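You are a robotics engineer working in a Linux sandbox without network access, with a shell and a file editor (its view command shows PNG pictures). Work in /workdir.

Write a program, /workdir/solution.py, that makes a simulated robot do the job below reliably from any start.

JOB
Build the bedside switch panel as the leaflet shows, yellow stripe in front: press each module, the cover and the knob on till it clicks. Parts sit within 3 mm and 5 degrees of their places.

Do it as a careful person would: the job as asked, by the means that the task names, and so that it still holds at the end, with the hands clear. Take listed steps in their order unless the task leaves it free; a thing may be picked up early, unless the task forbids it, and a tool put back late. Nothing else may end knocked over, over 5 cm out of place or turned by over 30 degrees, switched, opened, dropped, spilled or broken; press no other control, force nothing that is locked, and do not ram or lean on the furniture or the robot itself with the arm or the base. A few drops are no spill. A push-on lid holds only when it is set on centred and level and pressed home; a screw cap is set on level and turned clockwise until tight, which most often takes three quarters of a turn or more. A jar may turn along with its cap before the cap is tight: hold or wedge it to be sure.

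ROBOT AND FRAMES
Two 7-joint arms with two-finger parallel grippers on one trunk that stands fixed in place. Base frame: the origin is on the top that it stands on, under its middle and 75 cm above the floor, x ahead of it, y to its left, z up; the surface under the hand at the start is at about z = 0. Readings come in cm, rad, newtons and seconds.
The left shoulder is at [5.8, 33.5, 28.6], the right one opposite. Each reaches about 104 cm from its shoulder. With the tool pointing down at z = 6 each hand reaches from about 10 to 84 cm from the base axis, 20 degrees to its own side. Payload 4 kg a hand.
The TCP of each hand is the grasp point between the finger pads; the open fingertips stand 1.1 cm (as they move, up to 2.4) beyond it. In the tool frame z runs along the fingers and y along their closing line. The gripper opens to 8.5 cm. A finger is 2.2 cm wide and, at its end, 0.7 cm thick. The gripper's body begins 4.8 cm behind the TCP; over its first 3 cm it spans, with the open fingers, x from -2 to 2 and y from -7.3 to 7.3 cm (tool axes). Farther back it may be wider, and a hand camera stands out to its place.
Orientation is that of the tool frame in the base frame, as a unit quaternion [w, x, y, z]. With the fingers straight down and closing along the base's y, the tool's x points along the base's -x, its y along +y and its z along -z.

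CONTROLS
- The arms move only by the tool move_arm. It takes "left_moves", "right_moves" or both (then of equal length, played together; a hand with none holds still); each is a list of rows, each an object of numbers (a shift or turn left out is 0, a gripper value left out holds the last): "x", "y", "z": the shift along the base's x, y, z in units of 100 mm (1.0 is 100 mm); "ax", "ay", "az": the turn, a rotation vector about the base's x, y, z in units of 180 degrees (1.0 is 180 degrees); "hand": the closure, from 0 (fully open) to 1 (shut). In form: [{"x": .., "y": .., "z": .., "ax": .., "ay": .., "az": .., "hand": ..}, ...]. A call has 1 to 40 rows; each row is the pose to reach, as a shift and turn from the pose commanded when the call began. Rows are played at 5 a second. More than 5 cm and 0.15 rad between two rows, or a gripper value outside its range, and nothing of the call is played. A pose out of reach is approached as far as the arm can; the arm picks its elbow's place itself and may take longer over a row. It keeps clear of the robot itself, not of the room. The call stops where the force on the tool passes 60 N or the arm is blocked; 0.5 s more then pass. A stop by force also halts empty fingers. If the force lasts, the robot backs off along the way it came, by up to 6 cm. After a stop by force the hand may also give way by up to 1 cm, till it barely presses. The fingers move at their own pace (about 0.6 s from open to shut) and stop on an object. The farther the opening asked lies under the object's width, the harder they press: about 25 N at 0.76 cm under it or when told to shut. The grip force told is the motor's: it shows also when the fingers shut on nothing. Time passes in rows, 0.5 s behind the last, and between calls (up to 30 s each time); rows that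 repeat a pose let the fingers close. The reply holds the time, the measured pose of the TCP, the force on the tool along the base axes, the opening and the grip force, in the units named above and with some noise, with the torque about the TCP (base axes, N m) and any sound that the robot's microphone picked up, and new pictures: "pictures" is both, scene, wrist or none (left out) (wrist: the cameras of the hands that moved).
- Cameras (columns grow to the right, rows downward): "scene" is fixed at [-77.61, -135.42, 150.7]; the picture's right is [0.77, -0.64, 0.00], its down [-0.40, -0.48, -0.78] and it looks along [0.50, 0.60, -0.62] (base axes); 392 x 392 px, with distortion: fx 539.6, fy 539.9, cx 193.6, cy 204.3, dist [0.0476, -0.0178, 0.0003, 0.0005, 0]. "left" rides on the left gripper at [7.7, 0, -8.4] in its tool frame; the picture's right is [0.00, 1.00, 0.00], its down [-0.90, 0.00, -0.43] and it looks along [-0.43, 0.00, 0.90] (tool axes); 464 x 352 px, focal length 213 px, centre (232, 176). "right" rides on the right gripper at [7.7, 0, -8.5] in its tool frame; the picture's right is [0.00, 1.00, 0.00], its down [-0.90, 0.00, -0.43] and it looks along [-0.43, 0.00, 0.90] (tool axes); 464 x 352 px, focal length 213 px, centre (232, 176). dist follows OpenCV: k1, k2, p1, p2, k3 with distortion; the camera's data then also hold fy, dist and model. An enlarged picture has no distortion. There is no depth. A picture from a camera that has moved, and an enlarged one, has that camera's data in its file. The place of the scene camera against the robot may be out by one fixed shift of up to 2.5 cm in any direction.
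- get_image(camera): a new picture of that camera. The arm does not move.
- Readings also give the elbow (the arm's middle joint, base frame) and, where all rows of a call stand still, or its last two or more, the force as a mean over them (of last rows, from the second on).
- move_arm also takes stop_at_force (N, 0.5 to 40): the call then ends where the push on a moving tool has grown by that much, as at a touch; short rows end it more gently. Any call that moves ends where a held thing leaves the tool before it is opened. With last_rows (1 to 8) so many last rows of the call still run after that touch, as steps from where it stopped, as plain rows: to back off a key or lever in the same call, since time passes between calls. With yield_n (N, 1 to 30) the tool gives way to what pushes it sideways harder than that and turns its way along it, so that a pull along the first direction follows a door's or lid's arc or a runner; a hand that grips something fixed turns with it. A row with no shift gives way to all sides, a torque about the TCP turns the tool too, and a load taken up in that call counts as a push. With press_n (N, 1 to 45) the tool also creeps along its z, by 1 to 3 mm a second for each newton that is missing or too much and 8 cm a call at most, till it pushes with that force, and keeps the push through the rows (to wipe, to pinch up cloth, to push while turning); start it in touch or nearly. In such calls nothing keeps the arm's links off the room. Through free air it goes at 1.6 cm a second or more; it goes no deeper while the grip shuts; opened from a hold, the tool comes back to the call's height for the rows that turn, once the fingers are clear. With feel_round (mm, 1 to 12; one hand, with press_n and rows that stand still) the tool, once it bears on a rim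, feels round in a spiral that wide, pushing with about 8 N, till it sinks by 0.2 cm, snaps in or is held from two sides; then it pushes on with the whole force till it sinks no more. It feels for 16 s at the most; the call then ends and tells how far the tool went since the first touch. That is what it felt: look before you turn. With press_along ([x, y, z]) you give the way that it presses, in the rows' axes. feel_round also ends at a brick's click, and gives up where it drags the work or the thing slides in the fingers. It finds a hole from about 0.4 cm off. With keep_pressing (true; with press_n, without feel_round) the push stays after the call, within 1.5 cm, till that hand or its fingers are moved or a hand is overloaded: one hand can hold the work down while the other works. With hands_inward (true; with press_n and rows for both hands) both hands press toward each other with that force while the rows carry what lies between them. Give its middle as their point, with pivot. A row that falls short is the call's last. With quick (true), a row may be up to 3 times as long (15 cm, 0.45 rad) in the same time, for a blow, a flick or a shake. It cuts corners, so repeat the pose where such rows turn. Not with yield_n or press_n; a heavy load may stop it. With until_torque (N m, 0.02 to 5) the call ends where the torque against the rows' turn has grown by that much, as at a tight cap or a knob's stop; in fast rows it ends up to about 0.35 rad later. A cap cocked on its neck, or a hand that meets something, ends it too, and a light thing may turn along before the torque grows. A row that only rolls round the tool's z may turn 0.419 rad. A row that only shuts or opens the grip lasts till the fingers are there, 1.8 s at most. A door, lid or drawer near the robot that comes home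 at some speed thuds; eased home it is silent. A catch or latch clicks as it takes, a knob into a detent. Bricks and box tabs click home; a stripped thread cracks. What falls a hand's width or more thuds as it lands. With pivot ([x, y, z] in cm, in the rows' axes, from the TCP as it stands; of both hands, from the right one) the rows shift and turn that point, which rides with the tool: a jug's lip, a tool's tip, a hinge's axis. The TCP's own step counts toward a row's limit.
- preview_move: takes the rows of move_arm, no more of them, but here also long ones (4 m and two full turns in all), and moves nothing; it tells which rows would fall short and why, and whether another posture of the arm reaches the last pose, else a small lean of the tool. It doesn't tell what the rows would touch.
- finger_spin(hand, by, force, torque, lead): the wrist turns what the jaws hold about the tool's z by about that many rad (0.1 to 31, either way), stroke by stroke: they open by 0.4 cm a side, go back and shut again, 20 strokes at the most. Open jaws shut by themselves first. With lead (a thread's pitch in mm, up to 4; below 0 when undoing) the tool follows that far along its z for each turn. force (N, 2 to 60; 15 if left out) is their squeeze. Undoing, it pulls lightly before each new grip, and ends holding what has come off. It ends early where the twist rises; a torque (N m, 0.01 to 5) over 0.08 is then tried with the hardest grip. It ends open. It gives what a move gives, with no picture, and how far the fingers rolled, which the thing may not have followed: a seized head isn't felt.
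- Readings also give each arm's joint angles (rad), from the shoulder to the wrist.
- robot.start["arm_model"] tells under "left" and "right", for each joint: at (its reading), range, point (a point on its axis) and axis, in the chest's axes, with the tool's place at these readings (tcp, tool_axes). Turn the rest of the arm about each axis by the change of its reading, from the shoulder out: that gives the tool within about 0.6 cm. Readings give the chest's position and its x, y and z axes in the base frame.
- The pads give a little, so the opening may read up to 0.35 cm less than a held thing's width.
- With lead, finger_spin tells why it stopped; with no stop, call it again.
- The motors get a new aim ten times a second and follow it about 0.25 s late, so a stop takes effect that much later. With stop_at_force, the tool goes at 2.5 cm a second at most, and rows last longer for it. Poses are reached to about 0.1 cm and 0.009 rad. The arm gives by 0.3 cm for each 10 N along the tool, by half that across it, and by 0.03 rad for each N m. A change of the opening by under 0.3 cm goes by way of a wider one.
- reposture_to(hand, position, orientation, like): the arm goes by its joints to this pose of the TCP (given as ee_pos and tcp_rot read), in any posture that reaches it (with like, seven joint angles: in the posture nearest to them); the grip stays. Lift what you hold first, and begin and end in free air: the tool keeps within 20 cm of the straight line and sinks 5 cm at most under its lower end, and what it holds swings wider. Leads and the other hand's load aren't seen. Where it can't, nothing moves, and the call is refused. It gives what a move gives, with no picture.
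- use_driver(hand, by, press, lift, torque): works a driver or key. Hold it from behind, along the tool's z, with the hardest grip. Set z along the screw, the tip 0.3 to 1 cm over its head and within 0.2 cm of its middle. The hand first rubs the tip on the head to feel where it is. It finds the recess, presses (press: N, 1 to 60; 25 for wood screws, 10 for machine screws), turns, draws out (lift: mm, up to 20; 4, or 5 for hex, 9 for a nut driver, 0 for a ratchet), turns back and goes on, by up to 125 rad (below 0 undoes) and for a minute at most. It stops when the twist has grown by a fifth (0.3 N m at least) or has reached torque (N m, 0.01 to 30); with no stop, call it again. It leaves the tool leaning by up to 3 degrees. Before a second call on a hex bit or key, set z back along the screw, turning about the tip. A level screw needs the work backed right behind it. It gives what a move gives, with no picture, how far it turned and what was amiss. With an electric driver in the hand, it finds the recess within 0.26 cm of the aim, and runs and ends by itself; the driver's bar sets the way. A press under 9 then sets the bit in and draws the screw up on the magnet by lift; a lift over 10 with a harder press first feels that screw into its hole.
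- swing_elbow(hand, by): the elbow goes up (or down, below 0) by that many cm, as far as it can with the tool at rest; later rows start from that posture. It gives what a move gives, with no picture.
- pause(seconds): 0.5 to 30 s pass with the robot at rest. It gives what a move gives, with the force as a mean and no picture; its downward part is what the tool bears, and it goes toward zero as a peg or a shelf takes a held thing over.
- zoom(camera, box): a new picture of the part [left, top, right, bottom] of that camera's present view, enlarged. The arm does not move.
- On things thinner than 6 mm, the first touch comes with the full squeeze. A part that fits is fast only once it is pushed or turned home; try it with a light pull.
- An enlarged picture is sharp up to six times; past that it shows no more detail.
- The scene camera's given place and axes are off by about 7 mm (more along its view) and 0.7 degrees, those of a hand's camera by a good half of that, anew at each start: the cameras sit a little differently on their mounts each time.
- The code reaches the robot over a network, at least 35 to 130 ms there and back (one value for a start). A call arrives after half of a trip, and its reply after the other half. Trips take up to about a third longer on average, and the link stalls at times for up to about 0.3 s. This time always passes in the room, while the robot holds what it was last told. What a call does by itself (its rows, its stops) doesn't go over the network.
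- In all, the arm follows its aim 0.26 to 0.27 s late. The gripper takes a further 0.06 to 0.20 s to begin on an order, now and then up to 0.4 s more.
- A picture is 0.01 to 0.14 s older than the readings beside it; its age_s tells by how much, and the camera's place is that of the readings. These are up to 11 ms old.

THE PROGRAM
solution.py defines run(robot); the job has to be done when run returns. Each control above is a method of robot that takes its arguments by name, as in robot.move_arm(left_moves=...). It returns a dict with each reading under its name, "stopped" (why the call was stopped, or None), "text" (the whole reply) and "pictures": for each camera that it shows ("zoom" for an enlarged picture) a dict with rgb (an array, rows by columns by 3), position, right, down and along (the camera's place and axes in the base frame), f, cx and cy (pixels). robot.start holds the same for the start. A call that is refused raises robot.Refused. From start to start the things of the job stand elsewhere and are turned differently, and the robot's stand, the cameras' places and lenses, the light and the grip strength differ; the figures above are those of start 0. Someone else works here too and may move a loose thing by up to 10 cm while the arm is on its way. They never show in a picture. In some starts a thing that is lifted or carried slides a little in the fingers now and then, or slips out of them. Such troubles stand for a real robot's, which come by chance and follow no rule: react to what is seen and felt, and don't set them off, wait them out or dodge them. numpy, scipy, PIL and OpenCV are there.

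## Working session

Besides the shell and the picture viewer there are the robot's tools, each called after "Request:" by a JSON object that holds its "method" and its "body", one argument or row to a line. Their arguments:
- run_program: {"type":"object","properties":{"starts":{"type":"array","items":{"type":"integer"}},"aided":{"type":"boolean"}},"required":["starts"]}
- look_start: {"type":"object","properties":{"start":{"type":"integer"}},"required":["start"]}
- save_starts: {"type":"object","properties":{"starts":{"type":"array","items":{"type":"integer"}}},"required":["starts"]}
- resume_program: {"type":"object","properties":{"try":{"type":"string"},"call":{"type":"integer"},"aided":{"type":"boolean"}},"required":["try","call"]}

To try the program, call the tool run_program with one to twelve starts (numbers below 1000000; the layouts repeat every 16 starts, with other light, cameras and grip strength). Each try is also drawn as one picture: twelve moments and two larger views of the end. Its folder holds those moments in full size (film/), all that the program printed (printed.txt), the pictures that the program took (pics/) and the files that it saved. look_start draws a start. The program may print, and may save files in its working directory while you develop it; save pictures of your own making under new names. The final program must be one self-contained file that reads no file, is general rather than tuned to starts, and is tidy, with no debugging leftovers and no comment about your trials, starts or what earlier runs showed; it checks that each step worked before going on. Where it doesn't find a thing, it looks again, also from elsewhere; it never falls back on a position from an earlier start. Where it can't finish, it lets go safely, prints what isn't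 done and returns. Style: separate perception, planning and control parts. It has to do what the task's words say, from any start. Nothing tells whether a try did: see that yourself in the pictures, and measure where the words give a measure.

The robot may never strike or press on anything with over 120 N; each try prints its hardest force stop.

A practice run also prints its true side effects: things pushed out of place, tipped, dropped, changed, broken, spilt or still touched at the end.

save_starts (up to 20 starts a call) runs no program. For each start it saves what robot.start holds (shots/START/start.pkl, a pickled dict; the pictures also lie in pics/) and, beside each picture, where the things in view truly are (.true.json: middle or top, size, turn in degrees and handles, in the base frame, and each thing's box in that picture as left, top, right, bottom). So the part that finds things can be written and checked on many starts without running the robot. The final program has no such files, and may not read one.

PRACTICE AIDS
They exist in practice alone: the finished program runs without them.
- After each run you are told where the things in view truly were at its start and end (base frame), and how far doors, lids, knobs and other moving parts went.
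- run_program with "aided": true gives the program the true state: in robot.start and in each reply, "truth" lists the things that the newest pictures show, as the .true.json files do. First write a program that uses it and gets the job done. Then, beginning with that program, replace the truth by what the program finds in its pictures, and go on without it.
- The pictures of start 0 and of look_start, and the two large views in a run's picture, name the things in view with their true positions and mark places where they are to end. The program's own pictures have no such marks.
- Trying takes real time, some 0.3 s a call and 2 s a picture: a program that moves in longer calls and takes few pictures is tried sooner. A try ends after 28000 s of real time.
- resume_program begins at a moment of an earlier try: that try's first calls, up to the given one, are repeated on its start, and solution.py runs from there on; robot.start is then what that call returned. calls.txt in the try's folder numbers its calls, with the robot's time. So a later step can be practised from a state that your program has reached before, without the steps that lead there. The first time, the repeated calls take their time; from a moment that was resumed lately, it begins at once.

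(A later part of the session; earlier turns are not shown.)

```bash
cd /workdir; cat src/40_planning.py src/50_control.py
```

```text
# ======================================================================================
# Planning
# ======================================================================================

SIDES = ("left", "right")
# The robot's middle: a foot, and a pole that leans backward.
MAST = [box((2.0, 0, 5.0), (6.0, 4.0, 6.0), 2.6)] + [box((1.2 - 0.225 * z, 0, z), (2.3, 0, 10), 3.0) for z in range(15, 60, 10)]
# How far the hand may stand out over the work area's border, by height: the things round
# the work area are not measured, and the tall ones stand further back than the low ones.
OVERHANG = ((0, 9.5, 10.5, 21, 22, 28, 29), (2.5, 2.5, 5, 5, 13, 13, 22))
HOVER = 6.3                 # the height from which a hand or its load clears all parts
EASY, FAIR, IMPOSSIBLE = 8.0, 12.0, 20.0    # costs
STEADY, STEEPEST = 25.0, 62.0   # how far (degrees) the hand may lean to set a part in, and at all
BACK_OFF = shift(z=-7.0)     # from a grasp to where the hand takes a last look


class Arm:
    """One arm's kinematics, with the elbow held at its highest."""

    def __init__(self, start, side):
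        model = start["arm_model"][side]
        joints = np.array(model["point"] + [model["tcp"]]) + start["chest position"]
        self.side, self.sign = side, 1 if side == "left" else -1
        self.shoulder = np.r_[joints[0, :2], joints[1, 2]]
        self.upper, self.fore, self.hand = (norm(joints[k + 2] - joints[k]) for k in (1, 3, 5))
        self.limits = np.array(model["range"])[:, 1]
        self.failures = []      # poses of the tool at which something went wrong

    def posture(self, tool):
        """Swing, lift, bend and the wrist's sway, nod and roll (rad) for a pose of the tool."""
        wrist = apply(tool, -self.hand * Z) - self.shoulder
        swing, span = math.atan2(wrist[1], wrist[0]), norm(wrist)
        bend = math.acos(np.clip((span ** 2 - self.upper ** 2 - self.fore ** 2) / (2 * self.upper * self.fore), -1, 1))
        lift = math.acos(wrist[2] / span) - math.atan2(self.fore * math.sin(bend), self.upper + self.fore * math.cos(bend))
        W = (turn(Z, math.degrees(swing)) @ turn(Y, math.degrees(lift + bend)))[:3, :3].T @ tool[:3, :3] * (-1, -1, 1)
        return np.array([swing, lift, bend, math.atan2(W[1, 2], W[0, 2]), math.acos(np.clip(W[2, 2], -1, 1)),
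                         math.atan2(W[2, 1], -W[2, 0])])

    def joints(self, tool):
        return np.insert(self.posture(tool) * (-self.sign, 1, 1, self.sign, 1, self.sign), 2, 0.0)

    def elbow(self, tool):
        swing, lift = self.posture(tool)[:2]
        return self.shoulder + self.upper * Rotation.from_euler("ZY", (swing, lift)).apply(Z)

    def strain(self, tool, with_roll=True):
        """Zero where all joints are well inside their ranges; one where a joint is at its margin or the wrist may flip."""
        swing, _, bend, sway, nod, roll = self.posture(tool)
        room = [(self.limits[3] - bend - 0.035) / 0.08, (bend - 0.5) / 0.3, (2.0 - abs(swing)) / 0.3,
                (self.limits[5] - nod - 0.1) / 0.2, (nod - 0.35) / 0.15, (2.0 - abs(sway)) / 0.3]
        if with_roll:
            room.append((self.limits[6] - abs(roll) - 0.2) / 0.3)
        return max(0.0, 1 - min(room))

    def sweep(self, A, B, winding, curved):
        """Poses from A to B that keep the wrist, whose sway and roll now add up to winding, off its end stops."""
        a, b = self.posture(A), self.posture(B)
        a[5] += 2 * math.pi * round((self.sign * winding - a[3] - a[5]) / (2 * math.pi))
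        ends = [complex(*(T[:2, 3] - self.shoulder[:2])) for T in (A, B)]

        def at(s):
            swing, lift, bend, sway, nod, spin = a + s * (b - a)
            axes = (Rotation.from_euler("ZY", (swing, lift + bend))
                    * Rotation.from_euler("ZYZ", (sway, nod, spin + math.pi))).as_matrix()
            position = A[:3, 3] + s * (B[:3, 3] - A[:3, 3])
            if curved:
                spot = ends[0] * (ends[1] / ends[0]) ** s
                position[:2] = self.shoulder[:2] + (spot.real, spot.imag)
            return pose(position, axes)

        rough = [at(s) for s in np.linspace(0, 1, 9)]
        count = math.ceil(8 * max(max(distance(*pair) / 3.5, angle(*pair) / 7.0, 0.1) for pair in zip(rough, rough[1:])))
        return [at(s) for s in np.arange(1, count + 1) / count]

    def parking(self):
        return pose(self.shoulder * (1, 1, 0) + (35, self.sign * 7, 44)) @ turn(Z, 180) @ DOWN


class Room:
    """What an arm must keep clear of: the robot, the table, the things and the work area's border."""

    def __init__(self, arm, other, border, things):
        self.arm, self.border, self.things = arm, border, things
        columns = [box(shoulder * (1, 1, 0.5), (0, 0, shoulder[2]), 6.3) for shoulder in (arm.shoulder, other.shoulder)]
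        upper_arm = [box(point, (0, 0, 10), 6.7) for point in np.linspace(other.shoulder, other.elbow(other.parking()), 4)]
        self.robot = np.array(columns + MAST + upper_arm + [box(other.parking()[:3, 3] + 20 * Z, (0, 0, 28), 9.0)])
        self.bounds = [(thing.corners.min(0) - 1, thing.corners.max(0) + 1) for thing in things]

    def clearance(self, tool, balls):
        """The least distance of the balls from the table and the things, as far as it is under a centimetre."""
        centres, radii = apply(tool, balls[:, :3]), balls[:, 3]
        least = min(1.0, (centres[:, 2] - radii).min())
        for thing, (low, high) in zip(self.things, self.bounds):
            near = ((centres + radii[:, None] > low) & (centres - radii[:, None] < high)).all(1)
            if near.any():
                least = min(least, (thing.distance(centres[near]) - radii[near]).min())
        return least

    def crowding(self, tool, balls):
        """How far (cm) the balls reach into the margin round the robot, and out of the work area."""
        centres, radii = apply(tool, balls[:, :3]), balls[:, 3]
        inward = 1.0 - (box_distance(centres, self.robot) - radii).min()
        outward = (centres[:, :2] @ self.border[:, :2].T + self.border[:, 2]).max(1) + radii
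        return max(0.0, inward), max(0.0, (outward - np.interp(centres[:, 2] - radii, *OVERHANG)).max())

    def cost(self, tool, balls, wanted=None, with_roll=True):
        """Near zero for an easy pose with the wanted clearance; over IMPOSSIBLE for one that cannot be taken."""
        strain = self.arm.strain(tool, with_roll)
        inward, outward = self.crowding(tool, balls)
        cost = strain + 2 * inward + 2 * outward + (10 * max(0.0, wanted - self.clearance(tool, balls)) if wanted else 0.0)
        return cost + IMPOSSIBLE * ((strain > 1) + (inward > 1))

    def bad_luck(self, tool):
        """A cost for each time that the arm has failed at about this pose."""
        return 3.0 * sum(distance(tool, old) < 5 and angle(tool, old) < 20 for old in self.arm.failures)


def work_border(things):
    """The half planes (normal, offset) of the outline round the things and the robot's front."""
    points = np.vstack([thing.corners[:, :2] for thing in things])
    points = np.vstack([points, (0, points[:, 1].min()), (0, points[:, 1].max())])
    hull = cv2.convexHull(points.astype(np.float32))[:, 0].astype(float)
    sides = np.roll(hull, -1, 0) - hull
    normals = np.c_[sides[:, 1], -sides[:, 0]] / norm(sides, axis=1)[:, None]
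    return np.c_[normals, -(normals * hull).sum(1)]


def plan_route(room, start, winding, goal, balls):
    """Up, across and down from start to goal, no higher than it has to be; None if there is no way."""
    best, best_cost, best_worst = None, math.inf, math.inf
    lowest = [(apply(T, balls[:, :3])[:, 2] - balls[:, 3]).min() for T in (start, goal)]
    for height, curved in itertools.product((HOVER, 8, 11, 16, 22, 28, 36), (False, True)):
        A, B = (shift(z=max(0.0, height - low)) @ T for T, low in zip((start, goal), lowest))
        cost = 0.03 * height + 0.1 * curved
        if cost < best_cost:
            across = room.arm.sweep(A, B, winding, curved)
            costs = [room.cost(T, balls, 0.6, with_roll=False) for T in across]
            cost += max(costs) + np.mean(costs)
        if cost < best_cost:
            best, best_cost, best_worst = line(start, A) + [A] + across + [B] + line(B, goal), cost, max(costs)
    return best if best_worst < 0.8 * IMPOSSIBLE + room.cost(start, balls, 0.1) else None


def plan_view(room, point, height, headings):
    """A pose from which the camera looks down on the point past the fingers; the TCP is at that height if there is room."""
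    options = []
    for (rank, yaw), lean, higher in itertools.product(enumerate(headings), (0, 15, -15), (0, 7, 14)):
        z = min(height + higher, max(height, 29.0))
        tool = pose(np.r_[point[:2], z]) @ turn(Z, yaw) @ shift(6.0 - 0.2 * z) @ turn(Y, lean) @ DOWN
        cost = room.cost(tool, hand_balls(FULL_GAP), 1.0) + room.bad_luck(tool)
        options.append((cost + 0.15 * rank + abs(lean) / 15 + higher / 3, tool))
    return min(options, key=lambda option: option[0])


@dataclass(eq=False)
class Grasp:
    hold: np.ndarray        # the tool's pose in the part's axes
    width: float
    cost: float

    @property
    def opening(self):
        return min(FULL_GAP, self.width + 1.0)


@dataclass(eq=False)
class Transfer:
    """A plan to take a thing up and bring it to a goal."""
    cost: float
    side: str
    thing: Thing
    grasp: Grasp
    goal: Thing


@functools.cache
def grasps_of(kind):
    """The ways to grip a part on two opposite sides, from any side of the closing line; a deep grip is the firmest."""
    length, width, top = kind.size
    pieces = [(top - kind.thickness / 2, length, width, 0.0)]
    if kind.thickness < top:
        pieces.append((0.9, *(2 * kind.shape.solids[1, 3:5]), 2.0))
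    toward_camera = -1.5 if kind is COVER else 0.0      # brings the cover's end into the picture
    yaws = kind.twins if kind is KNOB else (0, 180) if kind is COVER else (0, 90, 180, 270)
    leans = (12, 22, 32, 45, 58, 75, 90, 105, 122, 135, 148, 158, 168)
    leans = [0, 180] + [side * degrees for degrees in leans for side in (-1, 1)]
    grasps = []
    for (height, length, width, cost), yaw, lean in itertools.product(pieces, yaws, leans):
        across = kind is not KNOB and yaw % 180 != 0
        span = length if across else width
        # A narrow module is best held a little to its right, as the one on its left is in place by then.
        asides = (0.3, 0.0, -0.3) if length < FINGER_WIDTH and not across else (0.0,)
        for (rank, aside), beyond in itertools.product(enumerate(asides), (1.4, 0.85, 0.45, 0.2, -0.05)):
            hold = shift(aside, 0, height) @ turn(Z, yaw) @ shift(toward_camera) @ turn(Y, lean) @ DOWN
            hold = hold @ shift(z=beyond - fingertip(span))
            if not cost or box_distance(apply(hold, hand_balls(span + 0.2)[:, :3]), kind.shape.solids).min() > 0:
                grasps.append(Grasp(hold, span, cost + 1.5 * across + 0.5 * rank + 1.5 * (1.4 - beyond)))
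    return grasps


def load_balls(kind, hold):
    """A held part as balls in the tool's axes."""
    points = apply(inv(hold), np.vstack([kind.shape.corners, kind.shape.points[::6]]))
    return np.c_[points, np.zeros(len(points))]


def release_height(room, tool, grasp, play):
    """How far above that pose the fingers have to let go, so as to touch nothing; infinite if more than play."""
    balls = np.vstack([hand_balls(grasp.width), hand_balls(grasp.opening)])
    return next((z for z in np.arange(0, play + 0.01, 0.1) if room.clearance(shift(z=z) @ tool, balls) > 0.1), math.inf)


def visit_cost(room, tool, balls):
    """The cost of coming to a pose along the fingers and leaving it the same way."""
    poses = (tool, tool @ shift(z=-3.5), tool @ BACK_OFF)
    if any(room.clearance(T, balls) < 0.08 for T in poses):
        return IMPOSSIBLE
    return sum(0.75 * room.cost(T, balls) + room.bad_luck(T) for T in poses[::2])


def plan_transfer(rooms, thing, goals, limit, play=0.3, steepest=STEEPEST, usable=bool):
    """The cheapest way under the limit to bring a thing to within play above a usable goal; None if there is none."""
    best, grasps, ups = None, grasps_of(thing.kind), np.array([goal.pose[2, :3] for goal in [thing] + goals])
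    leans = np.degrees(np.arccos(np.clip(-np.array([grasp.hold[:3, 2] for grasp in grasps]) @ ups.T, -1, 1)))
    costs = (leans[:, :1] + leans[:, 1:]) / 28 + [[grasp.cost] for grasp in grasps]
    costs[(leans[:, :1] > STEEPEST) | (leans[:, 1:] > steepest)] = math.inf
    least = costs.min(1, initial=math.inf)
    for k, room in itertools.product(np.argsort(least), rooms):
        if least[k] >= limit:
            break
        grasp = grasps[k]
        tool, balls = thing.pose @ grasp.hold, hand_balls(grasp.opening)
        taking = visit_cost(room, tool, balls) + 8 * max(0.0, 0.35 - room.clearance(tool, balls))
        for goal, cost in zip(goals, costs[k] + taking + norm(room.arm.shoulder - thing.centre) / 100):
            cost += distance(goal.pose, thing.pose) / 60 + angle(goal.pose, thing.pose) / 120
            tool = goal.pose @ grasp.hold
            if cost < limit and cost + 1.5 * room.cost(tool @ BACK_OFF, balls) < limit:
                height = release_height(room, tool, grasp, play)
                cost += height + visit_cost(room, shift(z=min(height, play)) @ tool, balls)
                if cost < limit and usable(goal):
                    best, limit = Transfer(cost, room.arm.side, thing, grasp, goal), cost
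    return best


def plan_rests(room, kind, lie=np.eye(4)):
    """A part as it would lie, tilted by lie, on the roomiest places of each board."""
    radius, chosen = norm(kind.size[:2]) / 2, []
    boards = [thing for thing in room.things if thing.kind.name == "board"]
    for board in boards:
        xs, ys = (np.arange(3.0 - size / 2, size / 2 - 2.9, 1.0) for size in board.kind.size[:2])
        spots = apply(board.pose, list(itertools.product(xs, ys, (BOARD_TOP,))))
        space = np.min([thing.distance(spots + 2 * Z) for thing in room.things if thing not in boards], 0)
        merit = np.minimum(space, radius + 4) - 0.08 * abs(spots[:, 1]) - 0.08 * abs(spots[:, 0] - 26)
        limit = len(chosen) + 2
        for k in np.argsort(-merit):
            if len(chosen) < limit and space[k] > radius + 0.3 and all(norm(spots[k] - spot) > 5 for spot in chosen):
                chosen.append(spots[k])
    lie = pose(axes=lie[:3, :3]) @ shift(z=-kind.size[2] / 2)
    lie = shift(z=-apply(lie, kind.shape.corners)[:, 2].min()) @ lie
    return [Thing(kind, pose(spot) @ turn(Z, yaw) @ lie) for spot in chosen for yaw in range(0, 360, 45)]


def plan_topples(room, kind):
    """Rests at which an overturned part is tipped well past its balance, each with how it then settles on a side."""
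    topples = {}
    for (axis, base), side in itertools.product(((X, kind.size[1]), (Y, kind.size[0])), (-1, 1)):
        balance = 180 - math.degrees(math.atan2(base, 0.92 * kind.size[2]))
        topples.update(zip(*(plan_rests(room, kind, turn(axis, side * degrees)) for degrees in (balance - 20, 85))))
    return topples


def plan_handling(rooms, thing, step, frame):
    """The next transfer of a part: into its home if that is easy, else to a rest from which it gets there.

    That rest is upright; or on a side, to be righted from there; or as it lies, but with more room round it.
    """
    homes = [Thing(step.kind, frame.pose @ step.home @ turn(Z, twin)) for twin in step.kind.twins]
    upright = plan_rests(rooms[0], thing.kind)
    topples = plan_topples(rooms[0], thing.kind) if tilt(thing.pose) > 125 else {}
    as_it_lies = plan_rests(rooms[0], thing.kind, thing.pose) if tilt(thing.pose) > 20 else []

    @functools.cache
    def mounting(thing, limit=EASY):
        return plan_transfer(rooms, thing, homes, limit, step.entry - 0.7, STEADY)

    @functools.cache
    def righting(thing, limit=FAIR):
        return plan_transfer(rooms, thing, upright, limit, usable=mounting)

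    @functools.cache
    def toppling(thing, limit=FAIR):
        plan = plan_transfer(rooms, thing, list(topples), limit)
        return plan and (plan_transfer(rooms, thing, list(topples), min(plan.cost + 4, IMPOSSIBLE),
                                       usable=lambda rest: righting(topples[rest])) or plan)

    def freeing(thing, limit):
        return plan_transfer(rooms, thing, as_it_lies, limit,
                             usable=lambda rest: righting(rest, limit) or toppling(rest, limit))

    def shifting(thing, limit):
        return plan_transfer(rooms, thing, as_it_lies, limit, usable=lambda rest: distance(rest.pose, thing.pose) > 5)

    ways = [(mounting, EASY), (righting, EASY), (mounting, FAIR), (righting, FAIR), (toppling, FAIR), (freeing, FAIR)]
    ways += [(way, IMPOSSIBLE) for way in (mounting, righting, toppling, freeing, shifting)]
    return next(filter(None, (way(thing, limit) for way, limit in ways)), None)


def plan_putting_back(room, origin, hold, opening):
    """The rest at which a held part is best left: where it came from, upright on a board, or else as it hangs."""
    def cost(rest):
        tool = shift(z=0.3) @ rest.pose @ hold
        return visit_cost(room, tool, hand_balls(opening)) + (180 - tilt(tool)) / 14 + 4 * (tilt(rest.pose) > 20)

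    rests = plan_rests(room, origin.kind) + plan_rests(room, origin.kind, DOWN @ inv(hold))
    return min([origin] + rests, key=lambda rest: cost(rest) - 2 * (rest is origin))


def plan_turning_spot(room, frame):
    """The place nearest to the frame at which it can be turned all round, or else the roomiest."""
    spots = np.array(list(itertools.product(np.arange(19, 32, 0.5), np.arange(-25, 25, 0.5), (0.4,))))
    space = [box_distance(spots + 4 * Z, room.robot) + 1, 3.5 - (spots[:, :2] @ room.border[:, :2].T + room.border[:, 2]).max(1)]
    space += [thing.distance(spots) for thing in room.things]
    merit = np.minimum(np.min(space, 0), 15.0) - 0.03 * norm(spots - frame.pose[:3, 3], axis=1)
    return spots[merit.argmax()] * (1, 1, 0)


def plan_frame_grasp(room, frame, spot):
    """The pinch on two ribs with which the frame goes to the spot and turns to the front: cost, hold, stations."""
    stations = [frame.pose, pose(spot, frame.pose[:3, :3]), pose(spot) @ turn(Z, FRONT)]
    holds = [shift(z=2.3) @ turn(Z, yaw) @ DOWN @ shift(z=-fingertip(RIB_SPAN)) for yaw in (90, 270)]
    options = [(sum(room.cost(T @ hold, hand_balls(RIB_SPAN + 1)) for T in stations)
                + 0.1 * abs(np.diff([room.arm.posture(T @ hold)[5] for T in stations])).sum(), hold, stations)
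               for hold in holds]
    return min(options, key=lambda option: option[0])


def plan_press(room, step, frame, now):
    """A pose with the fingertips flat on the middle of a part at its home: cost, pose."""
    spot = frame.pose @ step.home @ shift(0.15, 0, step.kind.size[2])
    tools = [spot @ turn(Z, yaw) @ DOWN @ shift(z=-fingertip(step.gap))
             for yaw in range(0, 360, 180 if step.kind is COVER else 90)]
    return min(((room.cost(shift(z=1) @ tool, hand_balls(step.gap)) + room.bad_luck(shift(z=step.entry + 1) @ tool)
                 + angle(now, tool) / 400 + distance(now, tool) / 20, tool) for tool in tools), key=lambda option: option[0])


# ======================================================================================
# Control
# ======================================================================================

class Hand:
    """Moves one arm and its fingers, keeps its readings and takes pictures with its camera."""

    def __init__(self, robot, side):
        self.robot, self.side = robot, side
        self.clicks = 0
        self.read(robot.start)
        self.lens = robot.start["pictures"][side]
        self.mount = inv(self.tool) @ camera_pose(self.lens)
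        self.correction = np.eye(4)

    def read(self, reply):
        w, x, y, z = reply[f"{self.side}_tcp_rot"]
        self.tool = pose(reply[f"{self.side}_ee_pos"], Rotation.from_quat((x, y, z, w)).as_matrix())
        self.gap = reply[f"{self.side}_finger_gap"]
        self.joints = np.array(reply[f"{self.side}_joint angles"])
        self.elbow = np.array(reply[f"{self.side}_elbow"])
        self.clicks += any(sound in str(reply.get("heard")) for sound in ("snap", "click"))
        return not reply["stopped"]

    @property
    def winding(self):
        return self.joints[4] + self.joints[6]

    def play(self, rows, **options):
        return self.read(self.robot.move_arm(**{f"{self.side}_moves": rows}, **options))

    def follow(self, path, gap=None, **options):
        """Goes through the poses and comes to rest; False if it was stopped or fell short."""
        origin, path = self.tool, path + path[-1:] * 2
        for first in range(0, len(path), 24):
            rows = []
            for T in path[first:first + 24]:
                motion = np.r_[(T[:3, 3] - origin[:3, 3]) / 10, rotation_between(origin, T) / math.pi]
                rows.append(dict(zip(("x", "y", "z", "ax", "ay", "az"), motion.tolist())))
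                if gap is not None:
                    rows[-1]["hand"] = 1 - gap / FULL_GAP
            if not self.play(rows, **options):
                return False
            origin = T
        return distance(self.tool, origin) < 0.8 and angle(self.tool, origin) < 4

    def go(self, goal, step=3.0, **options):
        return self.follow(line(self.tool, goal, step), **options)

    def rise(self, by, step=1.5, **options):
        return self.go(shift(z=by) @ self.tool, step, **options)

    def settle(self, goal):
        """Goes to a near pose in free air and takes out what is left of the error."""
        for _ in range(4):
            self.go(goal, 1.0)
            if norm((self.tool - goal)[:2, 3]) < 0.06 and angle(self.tool, goal) < 0.3:
                break

    def feel_in(self, force):
        """Presses down and feels round for the hole."""
        self.play([{}] * 3, press_n=force, press_along=[0, 0, -1], feel_round=3)

    def set_gap(self, gap):
        self.play([{"hand": 1 - gap / FULL_GAP}])

    def lift_elbow(self):
        self.read(self.robot.swing_elbow(hand=self.side, by=40))

    def take_posture(self, joints):
        """Brings the arm to about these joint angles with the tool where it is, if it can."""
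        x, y, z, w = Rotation.from_matrix(self.tool[:3, :3]).as_quat().tolist()
        with contextlib.suppress(self.robot.Refused):
            self.read(self.robot.reposture_to(hand=self.side, position=self.tool[:3, 3].tolist(),
                                              orientation=[w, x, y, z], like=joints.tolist()))

    def look(self, points=None, margin=1.0):
        """A picture enlarged round the points, or the whole picture."""
        height, width = self.lens["rgb"].shape[:2]
        size, corner = np.array([width, height], float), np.zeros(2)
        if points is not None:
            seen = apply(inv(self.tool @ self.mount @ self.correction), points)
            depth = np.maximum(seen[:, 2:], 3.0)
            pixels = np.clip((self.lens["cx"], self.lens["cy"]) + self.lens["f"] * seen[:, :2] / depth, 0, size)
            span = np.ptp(pixels, axis=0) + 2 * margin * self.lens["f"] / depth.mean()
            window = size * np.clip((span / size).max(), 1 / 6, 1)
            corner = np.clip((pixels.min(0) + pixels.max(0) - window) / 2, 0, size - window)
            size = window
        reply = self.robot.zoom(camera=self.side, box=np.r_[corner, corner + size].tolist())
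        return View(reply["pictures"]["zoom"], self.tool, self.gap, self.correction)
```

```bash
cd /workdir; cat src/60_job.py
```

```text
# ======================================================================================
# The job
# ======================================================================================

VIEW_HEIGHT = 28.0
TILE = np.array([(-8.5, -11.5, 0), (8.5, 11.5, 0)])     # what one enlarged picture covers
PATIENCE = 14           # attempts at one step


class Setback(Exception):
    """Something went wrong; it can be tried again after a new look."""


class NoWay(Setback):
    """No clear way was found for an arm."""


@dataclass(eq=False)
class Load:
    side: str
    origin: Thing               # the part as it lay
    grasp: Grasp
    hold: np.ndarray            # the tool's pose in the part's axes, as last seen
    home: np.ndarray = None     # where it is to go, in the frame's axes
    attempts: int = 0           # how many more times it may be tried there

    @property
    def kind(self):
        return self.origin.kind


class Job:
    def __init__(self, robot):
        self.robot = robot
        self.hands = {side: Hand(robot, side) for side in SIDES}
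        self.arms = {side: Arm(robot.start, side) for side in SIDES}
        self.border = np.array([(1.0, 0, -60), (0, 1.0, -60), (0, -1.0, -60)])
        self.frame, self.boards, self.loose, self.done = None, [], [], []
        self.refuted = []       # things that were not there on a closer look
        self.load = None
        self.lost_at = None     # near where the part in work was last known, if it is not known now

    @property
    def clicks(self):
        return sum(hand.clicks for hand in self.hands.values())

    # ---- moving about ----------------------------------------------------------------

    def room(self, side, *without):
        things = self.boards + self.loose + ([self.frame] if self.frame else [])
        other = self.arms[SIDES[side == "left"]]
        return Room(self.arms[side], other, self.border, [thing for thing in things if thing not in without])

    def move(self, side, goal, gap=None):
        hand, arm = self.hands[side], self.arms[side]
        balls = hand_balls(max(hand.gap, gap or 0))
        if self.load and self.load.side == side:
            balls, gap = np.vstack([balls, load_balls(self.load.kind, self.load.hold)]), None
        path = plan_route(self.room(side), hand.tool, hand.winding, goal, balls)
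        if not path and not self.load and min(distance(T, arm.parking()) for T in (hand.tool, goal)) > 2:
            self.park(side)
            path = plan_route(self.room(side), hand.tool, hand.winding, goal, balls)
        arrived = path and hand.follow(path, gap)
        self.check_load()
        self.mind_posture(side)
        if not arrived:
            arm.failures.append(goal)
            raise Setback(f"the {side} arm was stopped on its way") if path else NoWay(f"the {side} arm has no way")

    def mind_posture(self, side):
        """Keeps the arm in the posture that the plans count on: the elbow high and the shoulder untwisted."""
        hand, arm = self.hands[side], self.arms[side]
        astray = norm(hand.elbow - arm.elbow(hand.tool))
        if hand.tool[2, 3] > VIEW_HEIGHT - 1 and not self.load:
            if astray > 3 or abs(hand.joints[2]) > 1.0:
                hand.take_posture(arm.joints(hand.tool))
        elif astray > 12:
            hand.lift_elbow()

    def park(self, side):
        if distance(self.hands[side].tool, self.arms[side].parking()) > 2:
            self.move(side, self.arms[side].parking(), FULL_GAP)

    def travel(self, side, goal, gap=None):
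        self.park(SIDES[side == "left"])
        self.move(side, goal, gap)

    def check_load(self):
        if self.load and self.hands[self.load.side].gap < self.load.grasp.width - 0.6:
            load, self.load = self.load, None
            self.lost_at = (self.lost_at + 2 * self.hands[load.side].tool[:3, 3]) / 3
            raise Setback(f"the {load.kind.name} slipped out of the fingers")

    def persist(self, action, *arguments, attempts=PATIENCE):
        """Repeats an action until it ends without a setback; False if it never does."""
        for _ in range(attempts):
            try:
                action(*arguments)
                return True
            except (Setback, self.robot.Refused) as setback:
                print(f"Setback: {setback}.")
                for hand in self.hands.values():
                    if hand.tool[2, 3] < 7.5 and not self.load:
                        hand.go(hand.tool @ BACK_OFF, 1.5)
        return False

    # ---- looking ---------------------------------------------------------------------

    def look_down(self, point, height=VIEW_HEIGHT, headings=(180, 135, 225, 90, 270), sides=SIDES):
        """Brings the camera of the handier arm over the point and gives that hand."""
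        options = {side: plan_view(self.room(side), point, height, headings) for side in sides}
        side = min(options, key=lambda side: options[side][0] + norm(self.hands[side].tool[:2, 3] - point[:2]) / 20)
        self.travel(side, options[side][1], FULL_GAP)
        return self.hands[side]

    def survey(self):
        """Finds the boards, the frame and the parts, and takes the cameras' mounting errors out."""
        for hand in self.hands.values():
            if hand.tool[2, 3] < 33:
                hand.rise(34 - hand.tool[2, 3], 3.0)
        for side in SIDES:
            self.park(side)
        views, frames = [], []
        for x, y in ((26, -12), (26, 12), (18, 0), (33, 0), (22, -25), (22, 25)):
            views.append(self.look_down(np.array([x, y]), 31.0, sides=[SIDES[y < 0]]).look())
            frames = clearest(frames + find_upright(views[-1], FRAME))
            if frames and len(views) > 1:
                break
        else:
            raise Setback("the frame is not in sight")
        self.boards, self.frame = find_boards(views), frames[0]
        self.border = work_border(self.boards + [self.frame])
        for side in SIDES:
            self.calibrate(side)
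        for board in sorted(self.boards, key=lambda board: board.centre[1]):
            self.scan(board.centre)

    def calibrate(self, side):
        views = [self.look_down(self.frame.centre, height, (yaw, yaw + 25, yaw - 25), [side]).look(self.frame.corners)
                 for yaw, height in ((180, VIEW_HEIGHT), (90, 13.0), (180, 13.0), (270, 13.0))]
        correction, T = calibrate(views, self.frame.pose)
        if min(likeness([view], FRAME.shape, T) for view in views) < SURE:
            raise Setback("the frame did not stay where it was")
        self.hands[side].correction, self.frame.pose = correction, T

    def renew_frame(self, views, others=(), least=SURE):
        frame = track_frame(views, self.frame, others)
        if frame.score < least:
            self.frame.score = 0.0
            raise Setback("the frame is no longer where it was")
        self.frame = frame

    def find_frame(self):
        """Looks for the frame from above its last place, and then from round about."""
        for offset in ((0, 0), (4, 12), (4, -12), (-6, 0), (10, 0)):
            spot = np.clip(self.frame.centre[:2] + offset, (16, -30), (34, 30))
            frame = track_frame([self.look_down(spot).look()], self.frame)
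            if frame.score > LIKELY:
                self.frame = frame
                self.border = work_border(self.boards + [frame])
                return
        raise Setback("the frame is not in sight")

    def credit(self, thing):
        """How clearly a thing was seen, less what a closer look has refuted in that place."""
        return thing.score - 0.1 * sum(old.kind is thing.kind and norm(old.centre - thing.centre) < 1.5 for old in self.refuted)

    def needed(self, kind):
        return sum(step.kind is kind for step in LEAFLET[len(self.done):])

    def in_stock(self, kind):
        """The loose parts of a kind that were seen most clearly, no more than are still needed."""
        things = sorted((thing for thing in self.loose if thing.kind is kind), key=self.credit, reverse=True)
        return things[:self.needed(kind)]

    def has_all(self, kind):
        return len(self.in_stock(kind)) == self.needed(kind)

    def look_at_tile(self, point, offset=0):
        """A picture of what lies round a point, from above it or from that offset; wider when the cover is in turn."""
        margin = 8.0 if LEAFLET[len(self.done)].kind is COVER else 1.5
        return self.look_down(point + offset).look(np.r_[point[:2], 3.0] + TILE, margin)

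    def scan(self, point):
        """Renews what is known of the upright loose parts round a point."""
        view = self.look_at_tile(point)
        kinds = dict.fromkeys(step.kind for step in LEAFLET[len(self.done):])
        seen = [thing for kind in kinds for thing in find_upright(view, kind, self.boards, [self.frame])
                if self.credit(thing) > SURE and not thing.overlaps(self.frame) and (kind is COVER or view.shows(thing))]
        unseen = [thing for thing in self.loose if not view.shows(thing)]
        self.loose = clearest(seen + unseen)
        return view

    def inspect(self, thing):
        """A part that was not well made out, as it is seen from close by and from three sides; None if it is not there."""
        kind, known = thing.kind, self.loose + [self.frame]
        views = [self.look_down(thing.centre + offset, 12 + kind.size[0] / 2).look(thing.corners, 1.5)
                 for offset in ((6, 0, 0), (0, 9, 0), (0, -9, 0))]
        found = measure_fallen(views, kind, thing.pose, known, self.boards)
        if all(seen.score < 0.85 for seen in found):
            found += find_fallen(views, kind, known, self.boards)
            for offset in 0.5 * ring(4):
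                found += measure_fallen(views, kind, thing.pose @ pose(offset), known, self.boards)
        return next((seen for seen in clearest(found) if seen.score > CLEAR), None)

    def find_lying(self, kind, place):
        """Looks round a place for a part that lies in any way; tells whether it is in stock then."""
        views = [self.scan(place)]
        if self.has_all(kind):
            return True
        views += [self.look_at_tile(place, offset) for offset in ((5, 11, 0), (5, -11, 0))]
        for thing in find_fallen(views, kind, self.loose + [self.frame], self.boards)[:2]:
            seen = self.credit(thing) > LIKELY and self.inspect(thing)
            if seen:
                self.loose.append(seen)
                self.border = work_border(self.boards + [self.frame, seen])
                return True
            self.refuted.append(thing)
        return False

    def search(self, kind):
        """Looks for a part: upright near where it was last known, then in any way, there and everywhere."""
        boards = [board.centre for board in self.boards]
        places = [np.array([x, y, 0.0]) for x in (18, 31) for y in range(-45, 46, 15)]
        if self.lost_at is not None:
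            boards, places = (sorted(spots, key=lambda spot: norm(spot - self.lost_at)) for spots in (boards, places))
            boards, places = [self.lost_at] + boards[:1], [self.lost_at] + places
        for place in boards:
            self.scan(place)
            if self.has_all(kind):
                return
        for place in places:
            with contextlib.suppress(NoWay):
                if self.find_lying(kind, place):
                    return
        if not self.in_stock(kind):
            raise Setback(f"the {kind.name} is nowhere to be seen")

    def remeasure(self, hand, thing, leeway):
        """Renews from close by the pose of the part that is to be gripped; it must be within leeway of the old one."""
        view, shape, others = hand.look(thing.corners), thing.kind.shape, self.loose + [self.frame]
        slack = ANY_WAY if 2 < tilt(thing.pose) < 178 else ANY_HEIGHT
        for alike in look_alikes(thing.kind):
            poses = [fit([view], shape, thing.pose @ alike, slack, reach, others) for reach in (0.6, 0.3)]
            seen = clearest([Thing(thing.kind, T, likeness([view], shape, T, others)) for T in poses])[0]
            if seen.score > SURE:
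                break
        else:
            self.refuted.append(thing)
            raise Setback(f"the {thing.kind.name} is no longer where it was")
        if abs(seen.corners - thing.corners).max() > leeway:
            self.loose, self.lost_at = self.loose + [seen], None
            raise Setback(f"the {thing.kind.name} lies otherwise than it was thought to")
        thing.pose = seen.pose

    def look_at_place(self, step):
        """The part of a step if it stands in its place, at home or higher, seen from two sides.

        A cover that lies askew there counts as loose again.
        """
        place = Thing(step.kind, self.frame.pose @ step.home)
        views = []
        for headings in ((90, 115, 135), (270, 245, 225)):
            hand = self.look_down(place.centre, 15.0, headings)
            views += [hand.look(), hand.look(place.corners, 2.0)]
        self.renew_frame(views, [place], LIKELY)
        seen = measure_placed(views, step, self.frame)
        if step.kind is COVER and not (self.at_home(step, seen) and seen.score > CLEAR):
            for cover in find_caught_cover(views, self.frame)[:1]:
                if cover.score > seen.score and not self.at_home(step, cover):
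                    self.loose, self.lost_at = self.loose + [cover], None
                    return None
        return seen if seen.score > SURE and right_colour(views, step.kind, seen.pose, [self.frame]) else None

    def at_home(self, step, thing):
        homes = [self.frame.pose @ step.home @ turn(Z, twin) for twin in step.kind.twins]
        return thing is not None and any(distance(thing.pose, home) < 0.4 and angle(thing.pose, home) < 5 for home in homes)

    # ---- the frame -------------------------------------------------------------------

    def face_frame(self):
        """Turns the frame's stripe to the robot, and draws the frame out to where the hands can work on it."""
        if self.frame.score < LIKELY:
            self.find_frame()
        if abs(wrap(heading(self.frame.pose) - FRONT)) < 8 and self.frame.pose[0, 3] > 18:
            return
        spot = plan_turning_spot(self.room("left", self.frame), self.frame)
        options = {side: plan_frame_grasp(self.room(side, self.frame), self.frame, spot) for side in SIDES}
        side = min(options, key=lambda side: options[side][0])
        hand, (_, hold, (start, *stations)) = self.hands[side], options[side]

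        def look():
            self.renew_frame([hand.look()])
            if distance(self.frame.pose, start) > 1.0:
                raise Setback("the frame has moved")

        self.travel(side, start @ hold @ BACK_OFF, RIB_SPAN + 1.1)
        look()
        hand.go(shift(z=2) @ self.frame.pose @ hold)
        if not hand.go(self.frame.pose @ hold, 0.3, stop_at_force=6):
            raise Setback("the fingers met something at the frame")
        look()
        hand.set_gap(0)
        if abs(hand.gap - RIB_SPAN) < 0.4:
            over, turned = (shift(z=1.0) @ T @ hold for T in stations)
            (hand.rise(1.0, 0.3) and hand.go(over, 1.0) and hand.follow(self.arms[side].sweep(over, turned, hand.winding, False))
             and hand.rise(-1.0, 0.3))
            held = hand.tool @ inv(hold)
            self.frame.pose = shift(*held[:2, 3]) @ turn(Z, heading(held))
        hand.set_gap(RIB_SPAN + 1.1)
        hand.rise(8)
        self.renew_frame([hand.look()])
        if abs(wrap(heading(self.frame.pose) - FRONT)) > 8 or self.frame.pose[0, 3] < 18:
            raise Setback("the frame did not come along")

    # ---- taking a part up and putting it down ----------------------------------------

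    def next_transfer(self, step):
        """The cheapest plan for a part of the step's kind; one that lies on the frame comes first."""
        things = self.in_stock(step.kind)
        plans = [plan_handling([self.room(side, thing) for side in SIDES], thing, step, self.frame)
                 for thing in [thing for thing in things if thing.overlaps(self.frame)] or things]
        return min(filter(None, plans), key=lambda plan: plan.cost + 5 * (not plan.goal.overlaps(self.frame)), default=None)

    def fetch(self, step):
        """Takes up a part of the step's kind so that it can be set in; one that lies badly is set upright first."""
        for _ in range(6):
            if not self.in_stock(step.kind) or self.lost_at is not None:
                self.search(step.kind)
            plan = self.next_transfer(step)
            if not plan:
                things = self.in_stock(step.kind)
                self.refuted += things
                self.loose = [thing for thing in self.loose if thing not in things]
                self.lost_at = things[0].centre
                break
            self.pick(plan.side, plan.thing, plan.grasp)
            if plan.goal.overlaps(self.frame):
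                self.load.home, self.load.attempts = inv(self.frame.pose) @ plan.goal.pose, 3
                return
            self.set_down(plan.goal.pose)
        raise Setback(f"no way was found to grip the {step.kind.name}")

    def pick(self, side, thing, grasp):
        hand = self.hands[side]
        self.travel(side, thing.pose @ grasp.hold @ BACK_OFF, grasp.opening)
        self.loose.remove(thing)
        self.lost_at = thing.centre
        self.remeasure(hand, thing, 1.0)
        hand.go(thing.pose @ grasp.hold @ shift(z=-2.5))
        if not hand.go(thing.pose @ grasp.hold, 0.3, stop_at_force=5):
            self.arms[side].failures.append(hand.tool)
            raise Setback(f"the fingers met something at the {thing.kind.name}")
        self.remeasure(hand, thing, 0.45)
        hand.set_gap(0)
        if abs(hand.gap - grasp.width) > 0.4:
            hand.set_gap(grasp.opening)
            self.arms[side].failures.append(hand.tool)
            raise Setback(f"the {thing.kind.name} was not gripped")
        self.load = Load(side, thing, grasp, grasp.hold)

    def look_at_load(self, target):
        """Renews how the part sits in the fingers, if it is seen; gives it and the views, which also show the target."""
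        hand, kind = self.hands[self.load.side], self.load.kind
        held = Thing(kind, hand.tool @ inv(self.load.hold))
        views = [hand.look(), hand.look(np.vstack([held.corners, Thing(kind, target).corners]))]
        held = measure_held(views, held)
        if held.score > LIKELY:
            self.load.hold = inv(held.pose) @ hand.tool
        return held, views

    def let_go(self):
        load, self.load = self.load, None
        hand = self.hands[load.side]
        self.lost_at = Thing(load.kind, hand.tool @ inv(load.hold)).centre
        hand.set_gap(load.grasp.opening)
        hand.go(hand.tool @ BACK_OFF, 1.5)

    def set_down(self, rest, check=True):
        hand, tool = self.hands[self.load.side], rest @ self.load.hold
        self.travel(self.load.side, shift(z=3.0) @ tool)
        self.look_at_load(rest)
        if check and angle(rest @ self.load.hold, tool) > 18:
            raise Setback(f"the {self.load.kind.name} has turned in the fingers")
        hand.go(shift(z=2.0) @ tool, 1.0)
        hand.go(shift(z=-1.0) @ tool, 0.15, stop_at_force=3)
        self.let_go()

    def put_back(self):
        load = self.load
        self.set_down(plan_putting_back(self.room(load.side), load.origin, load.hold, load.grasp.opening).pose, check=False)

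    # ---- one step of the leaflet -----------------------------------------------------

    def align(self, step):
        """Brings the held part over its home; gives the tool's pose with the part at home."""
        load, up = self.load, shift(z=HOVER - step.home[2, 3])
        hand = self.hands[load.side]
        for _ in range(5):
            self.travel(load.side, up @ self.frame.pose @ load.home @ load.hold)
            held, views = self.look_at_load(self.frame.pose @ load.home)
            if held.score < LIKELY:
                raise Setback(f"the {step.kind.name} is not seen in the fingers")
            self.renew_frame(views, [held])
            tool = self.frame.pose @ load.home @ load.hold
            if distance(up @ tool, hand.tool) < 0.5 and angle(tool, hand.tool) < 3:
                return tool
        raise Setback(f"the {step.kind.name} could not be lined up")

    def insert(self, step):
        """Sets the held part into its place, pushes it as far as the fingers can go and lets go."""
        self.load.attempts -= 1
        hand, tool, clicks = self.hands[self.load.side], self.align(step), self.clicks
        release = min(release_height(self.room(self.load.side), tool, self.load.grasp, step.entry), step.entry - 0.5)

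        def stuck():
            self.check_load()
            return self.clicks == clicks and hand.tool[2, 3] - tool[2, 3] > step.entry - 0.4

        hand.settle(shift(z=step.entry + 0.4) @ tool)
        self.check_load()
        hand.go(shift(z=max(release, step.entry - 0.9)) @ tool, 0.12, stop_at_force=9)
        if stuck() and self.load.attempts < 2:
            hand.feel_in(10)
        if stuck():
            raise Setback(f"the {step.kind.name} does not go in")
        if self.clicks == clicks:
            hand.rise(tool[2, 3] + (release or -0.6) - hand.tool[2, 3], 0.12, stop_at_force=17)
        self.let_go()
        return hand

    def press(self, step):
        """Presses the part on with the fingertips; tells whether its top was then felt at the height of its home."""
        options = {side: plan_press(self.room(side), step, self.frame, self.hands[side].tool) for side in SIDES}
        side = min(options, key=lambda side: options[side][0])
        hand, tool, clicks = self.hands[side], options[side][1], self.clicks
        self.travel(side, shift(z=step.entry + 1.0) @ tool, step.gap)
        for force in (24, 36):
            hand.go(shift(z=-1.2) @ tool, 0.2, stop_at_force=force)
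            height = hand.tool[2, 3] - tool[2, 3]
            if self.clicks > clicks or height > 1.2:
                break
        hand.rise(5)
        return -0.3 < height < 0.4

    def mount(self, step, clicks):
        """Does what is left to do of a step; clicks is how many had been heard before it."""
        if self.load and (not self.load.attempts or self.frame.score < LIKELY):
            self.put_back()
        if self.frame.score < LIKELY:
            self.find_frame()
        placed = None
        if not self.load and self.lost_at is not None and self.frame.distance([self.lost_at])[0] < 6:
            placed = self.look_at_place(step)
        if not placed:
            if not self.load:
                self.fetch(step)
            hand = self.insert(step)
            views = [hand.look(), hand.look(Thing(step.kind, self.frame.pose @ step.home).corners, 2.0)]
            placed = measure_placed(views, step, self.frame)
            self.renew_frame(views, [placed])
            placed = measure_placed(views, step, self.frame)
            if placed.score < SURE:
                raise Setback(f"the {step.kind.name} is not seen in its place")
        if self.clicks == clicks or not self.at_home(step, placed):
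            felt_home = self.press(step)
            if self.clicks == clicks:
                seen = self.inspect(placed)
                if seen and not self.at_home(step, seen):
                    self.loose, self.lost_at = self.loose + [seen], None
                raise Setback(f"the {step.kind.name} has not clicked")
            if not (felt_home or self.at_home(step, self.look_at_place(step))):
                raise Setback(f"the {step.kind.name} is not at home")

    def withdraw(self):
        """Puts down what is still held and takes both hands away."""
        if self.load and not self.persist(self.put_back, attempts=2) and self.load:
            self.hands[self.load.side].rise(-self.hands[self.load.side].tool[2, 3], 0.3, stop_at_force=3)
            self.let_go()
        for side in sorted(SIDES, key=lambda side: self.hands[side].tool[2, 3]):
            self.persist(self.park, side, attempts=3)

    def run(self):
        if self.persist(self.survey, attempts=4):
            if not self.persist(self.face_frame, attempts=6):
                print("Not done: turning the frame's stripe to the front.")
            for step in LEAFLET:
                self.lost_at = None
                if not self.persist(self.mount, step, self.clicks):
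                    break
                self.done.append(step)
                self.frame.kind = panel(self.done)
        self.withdraw()
        left = [step.kind.name for step in LEAFLET[len(self.done):]]
        print(f"Not done: {', '.join(left)}." if left else "The panel is built.")


def run(robot):
    Job(robot).run()
```

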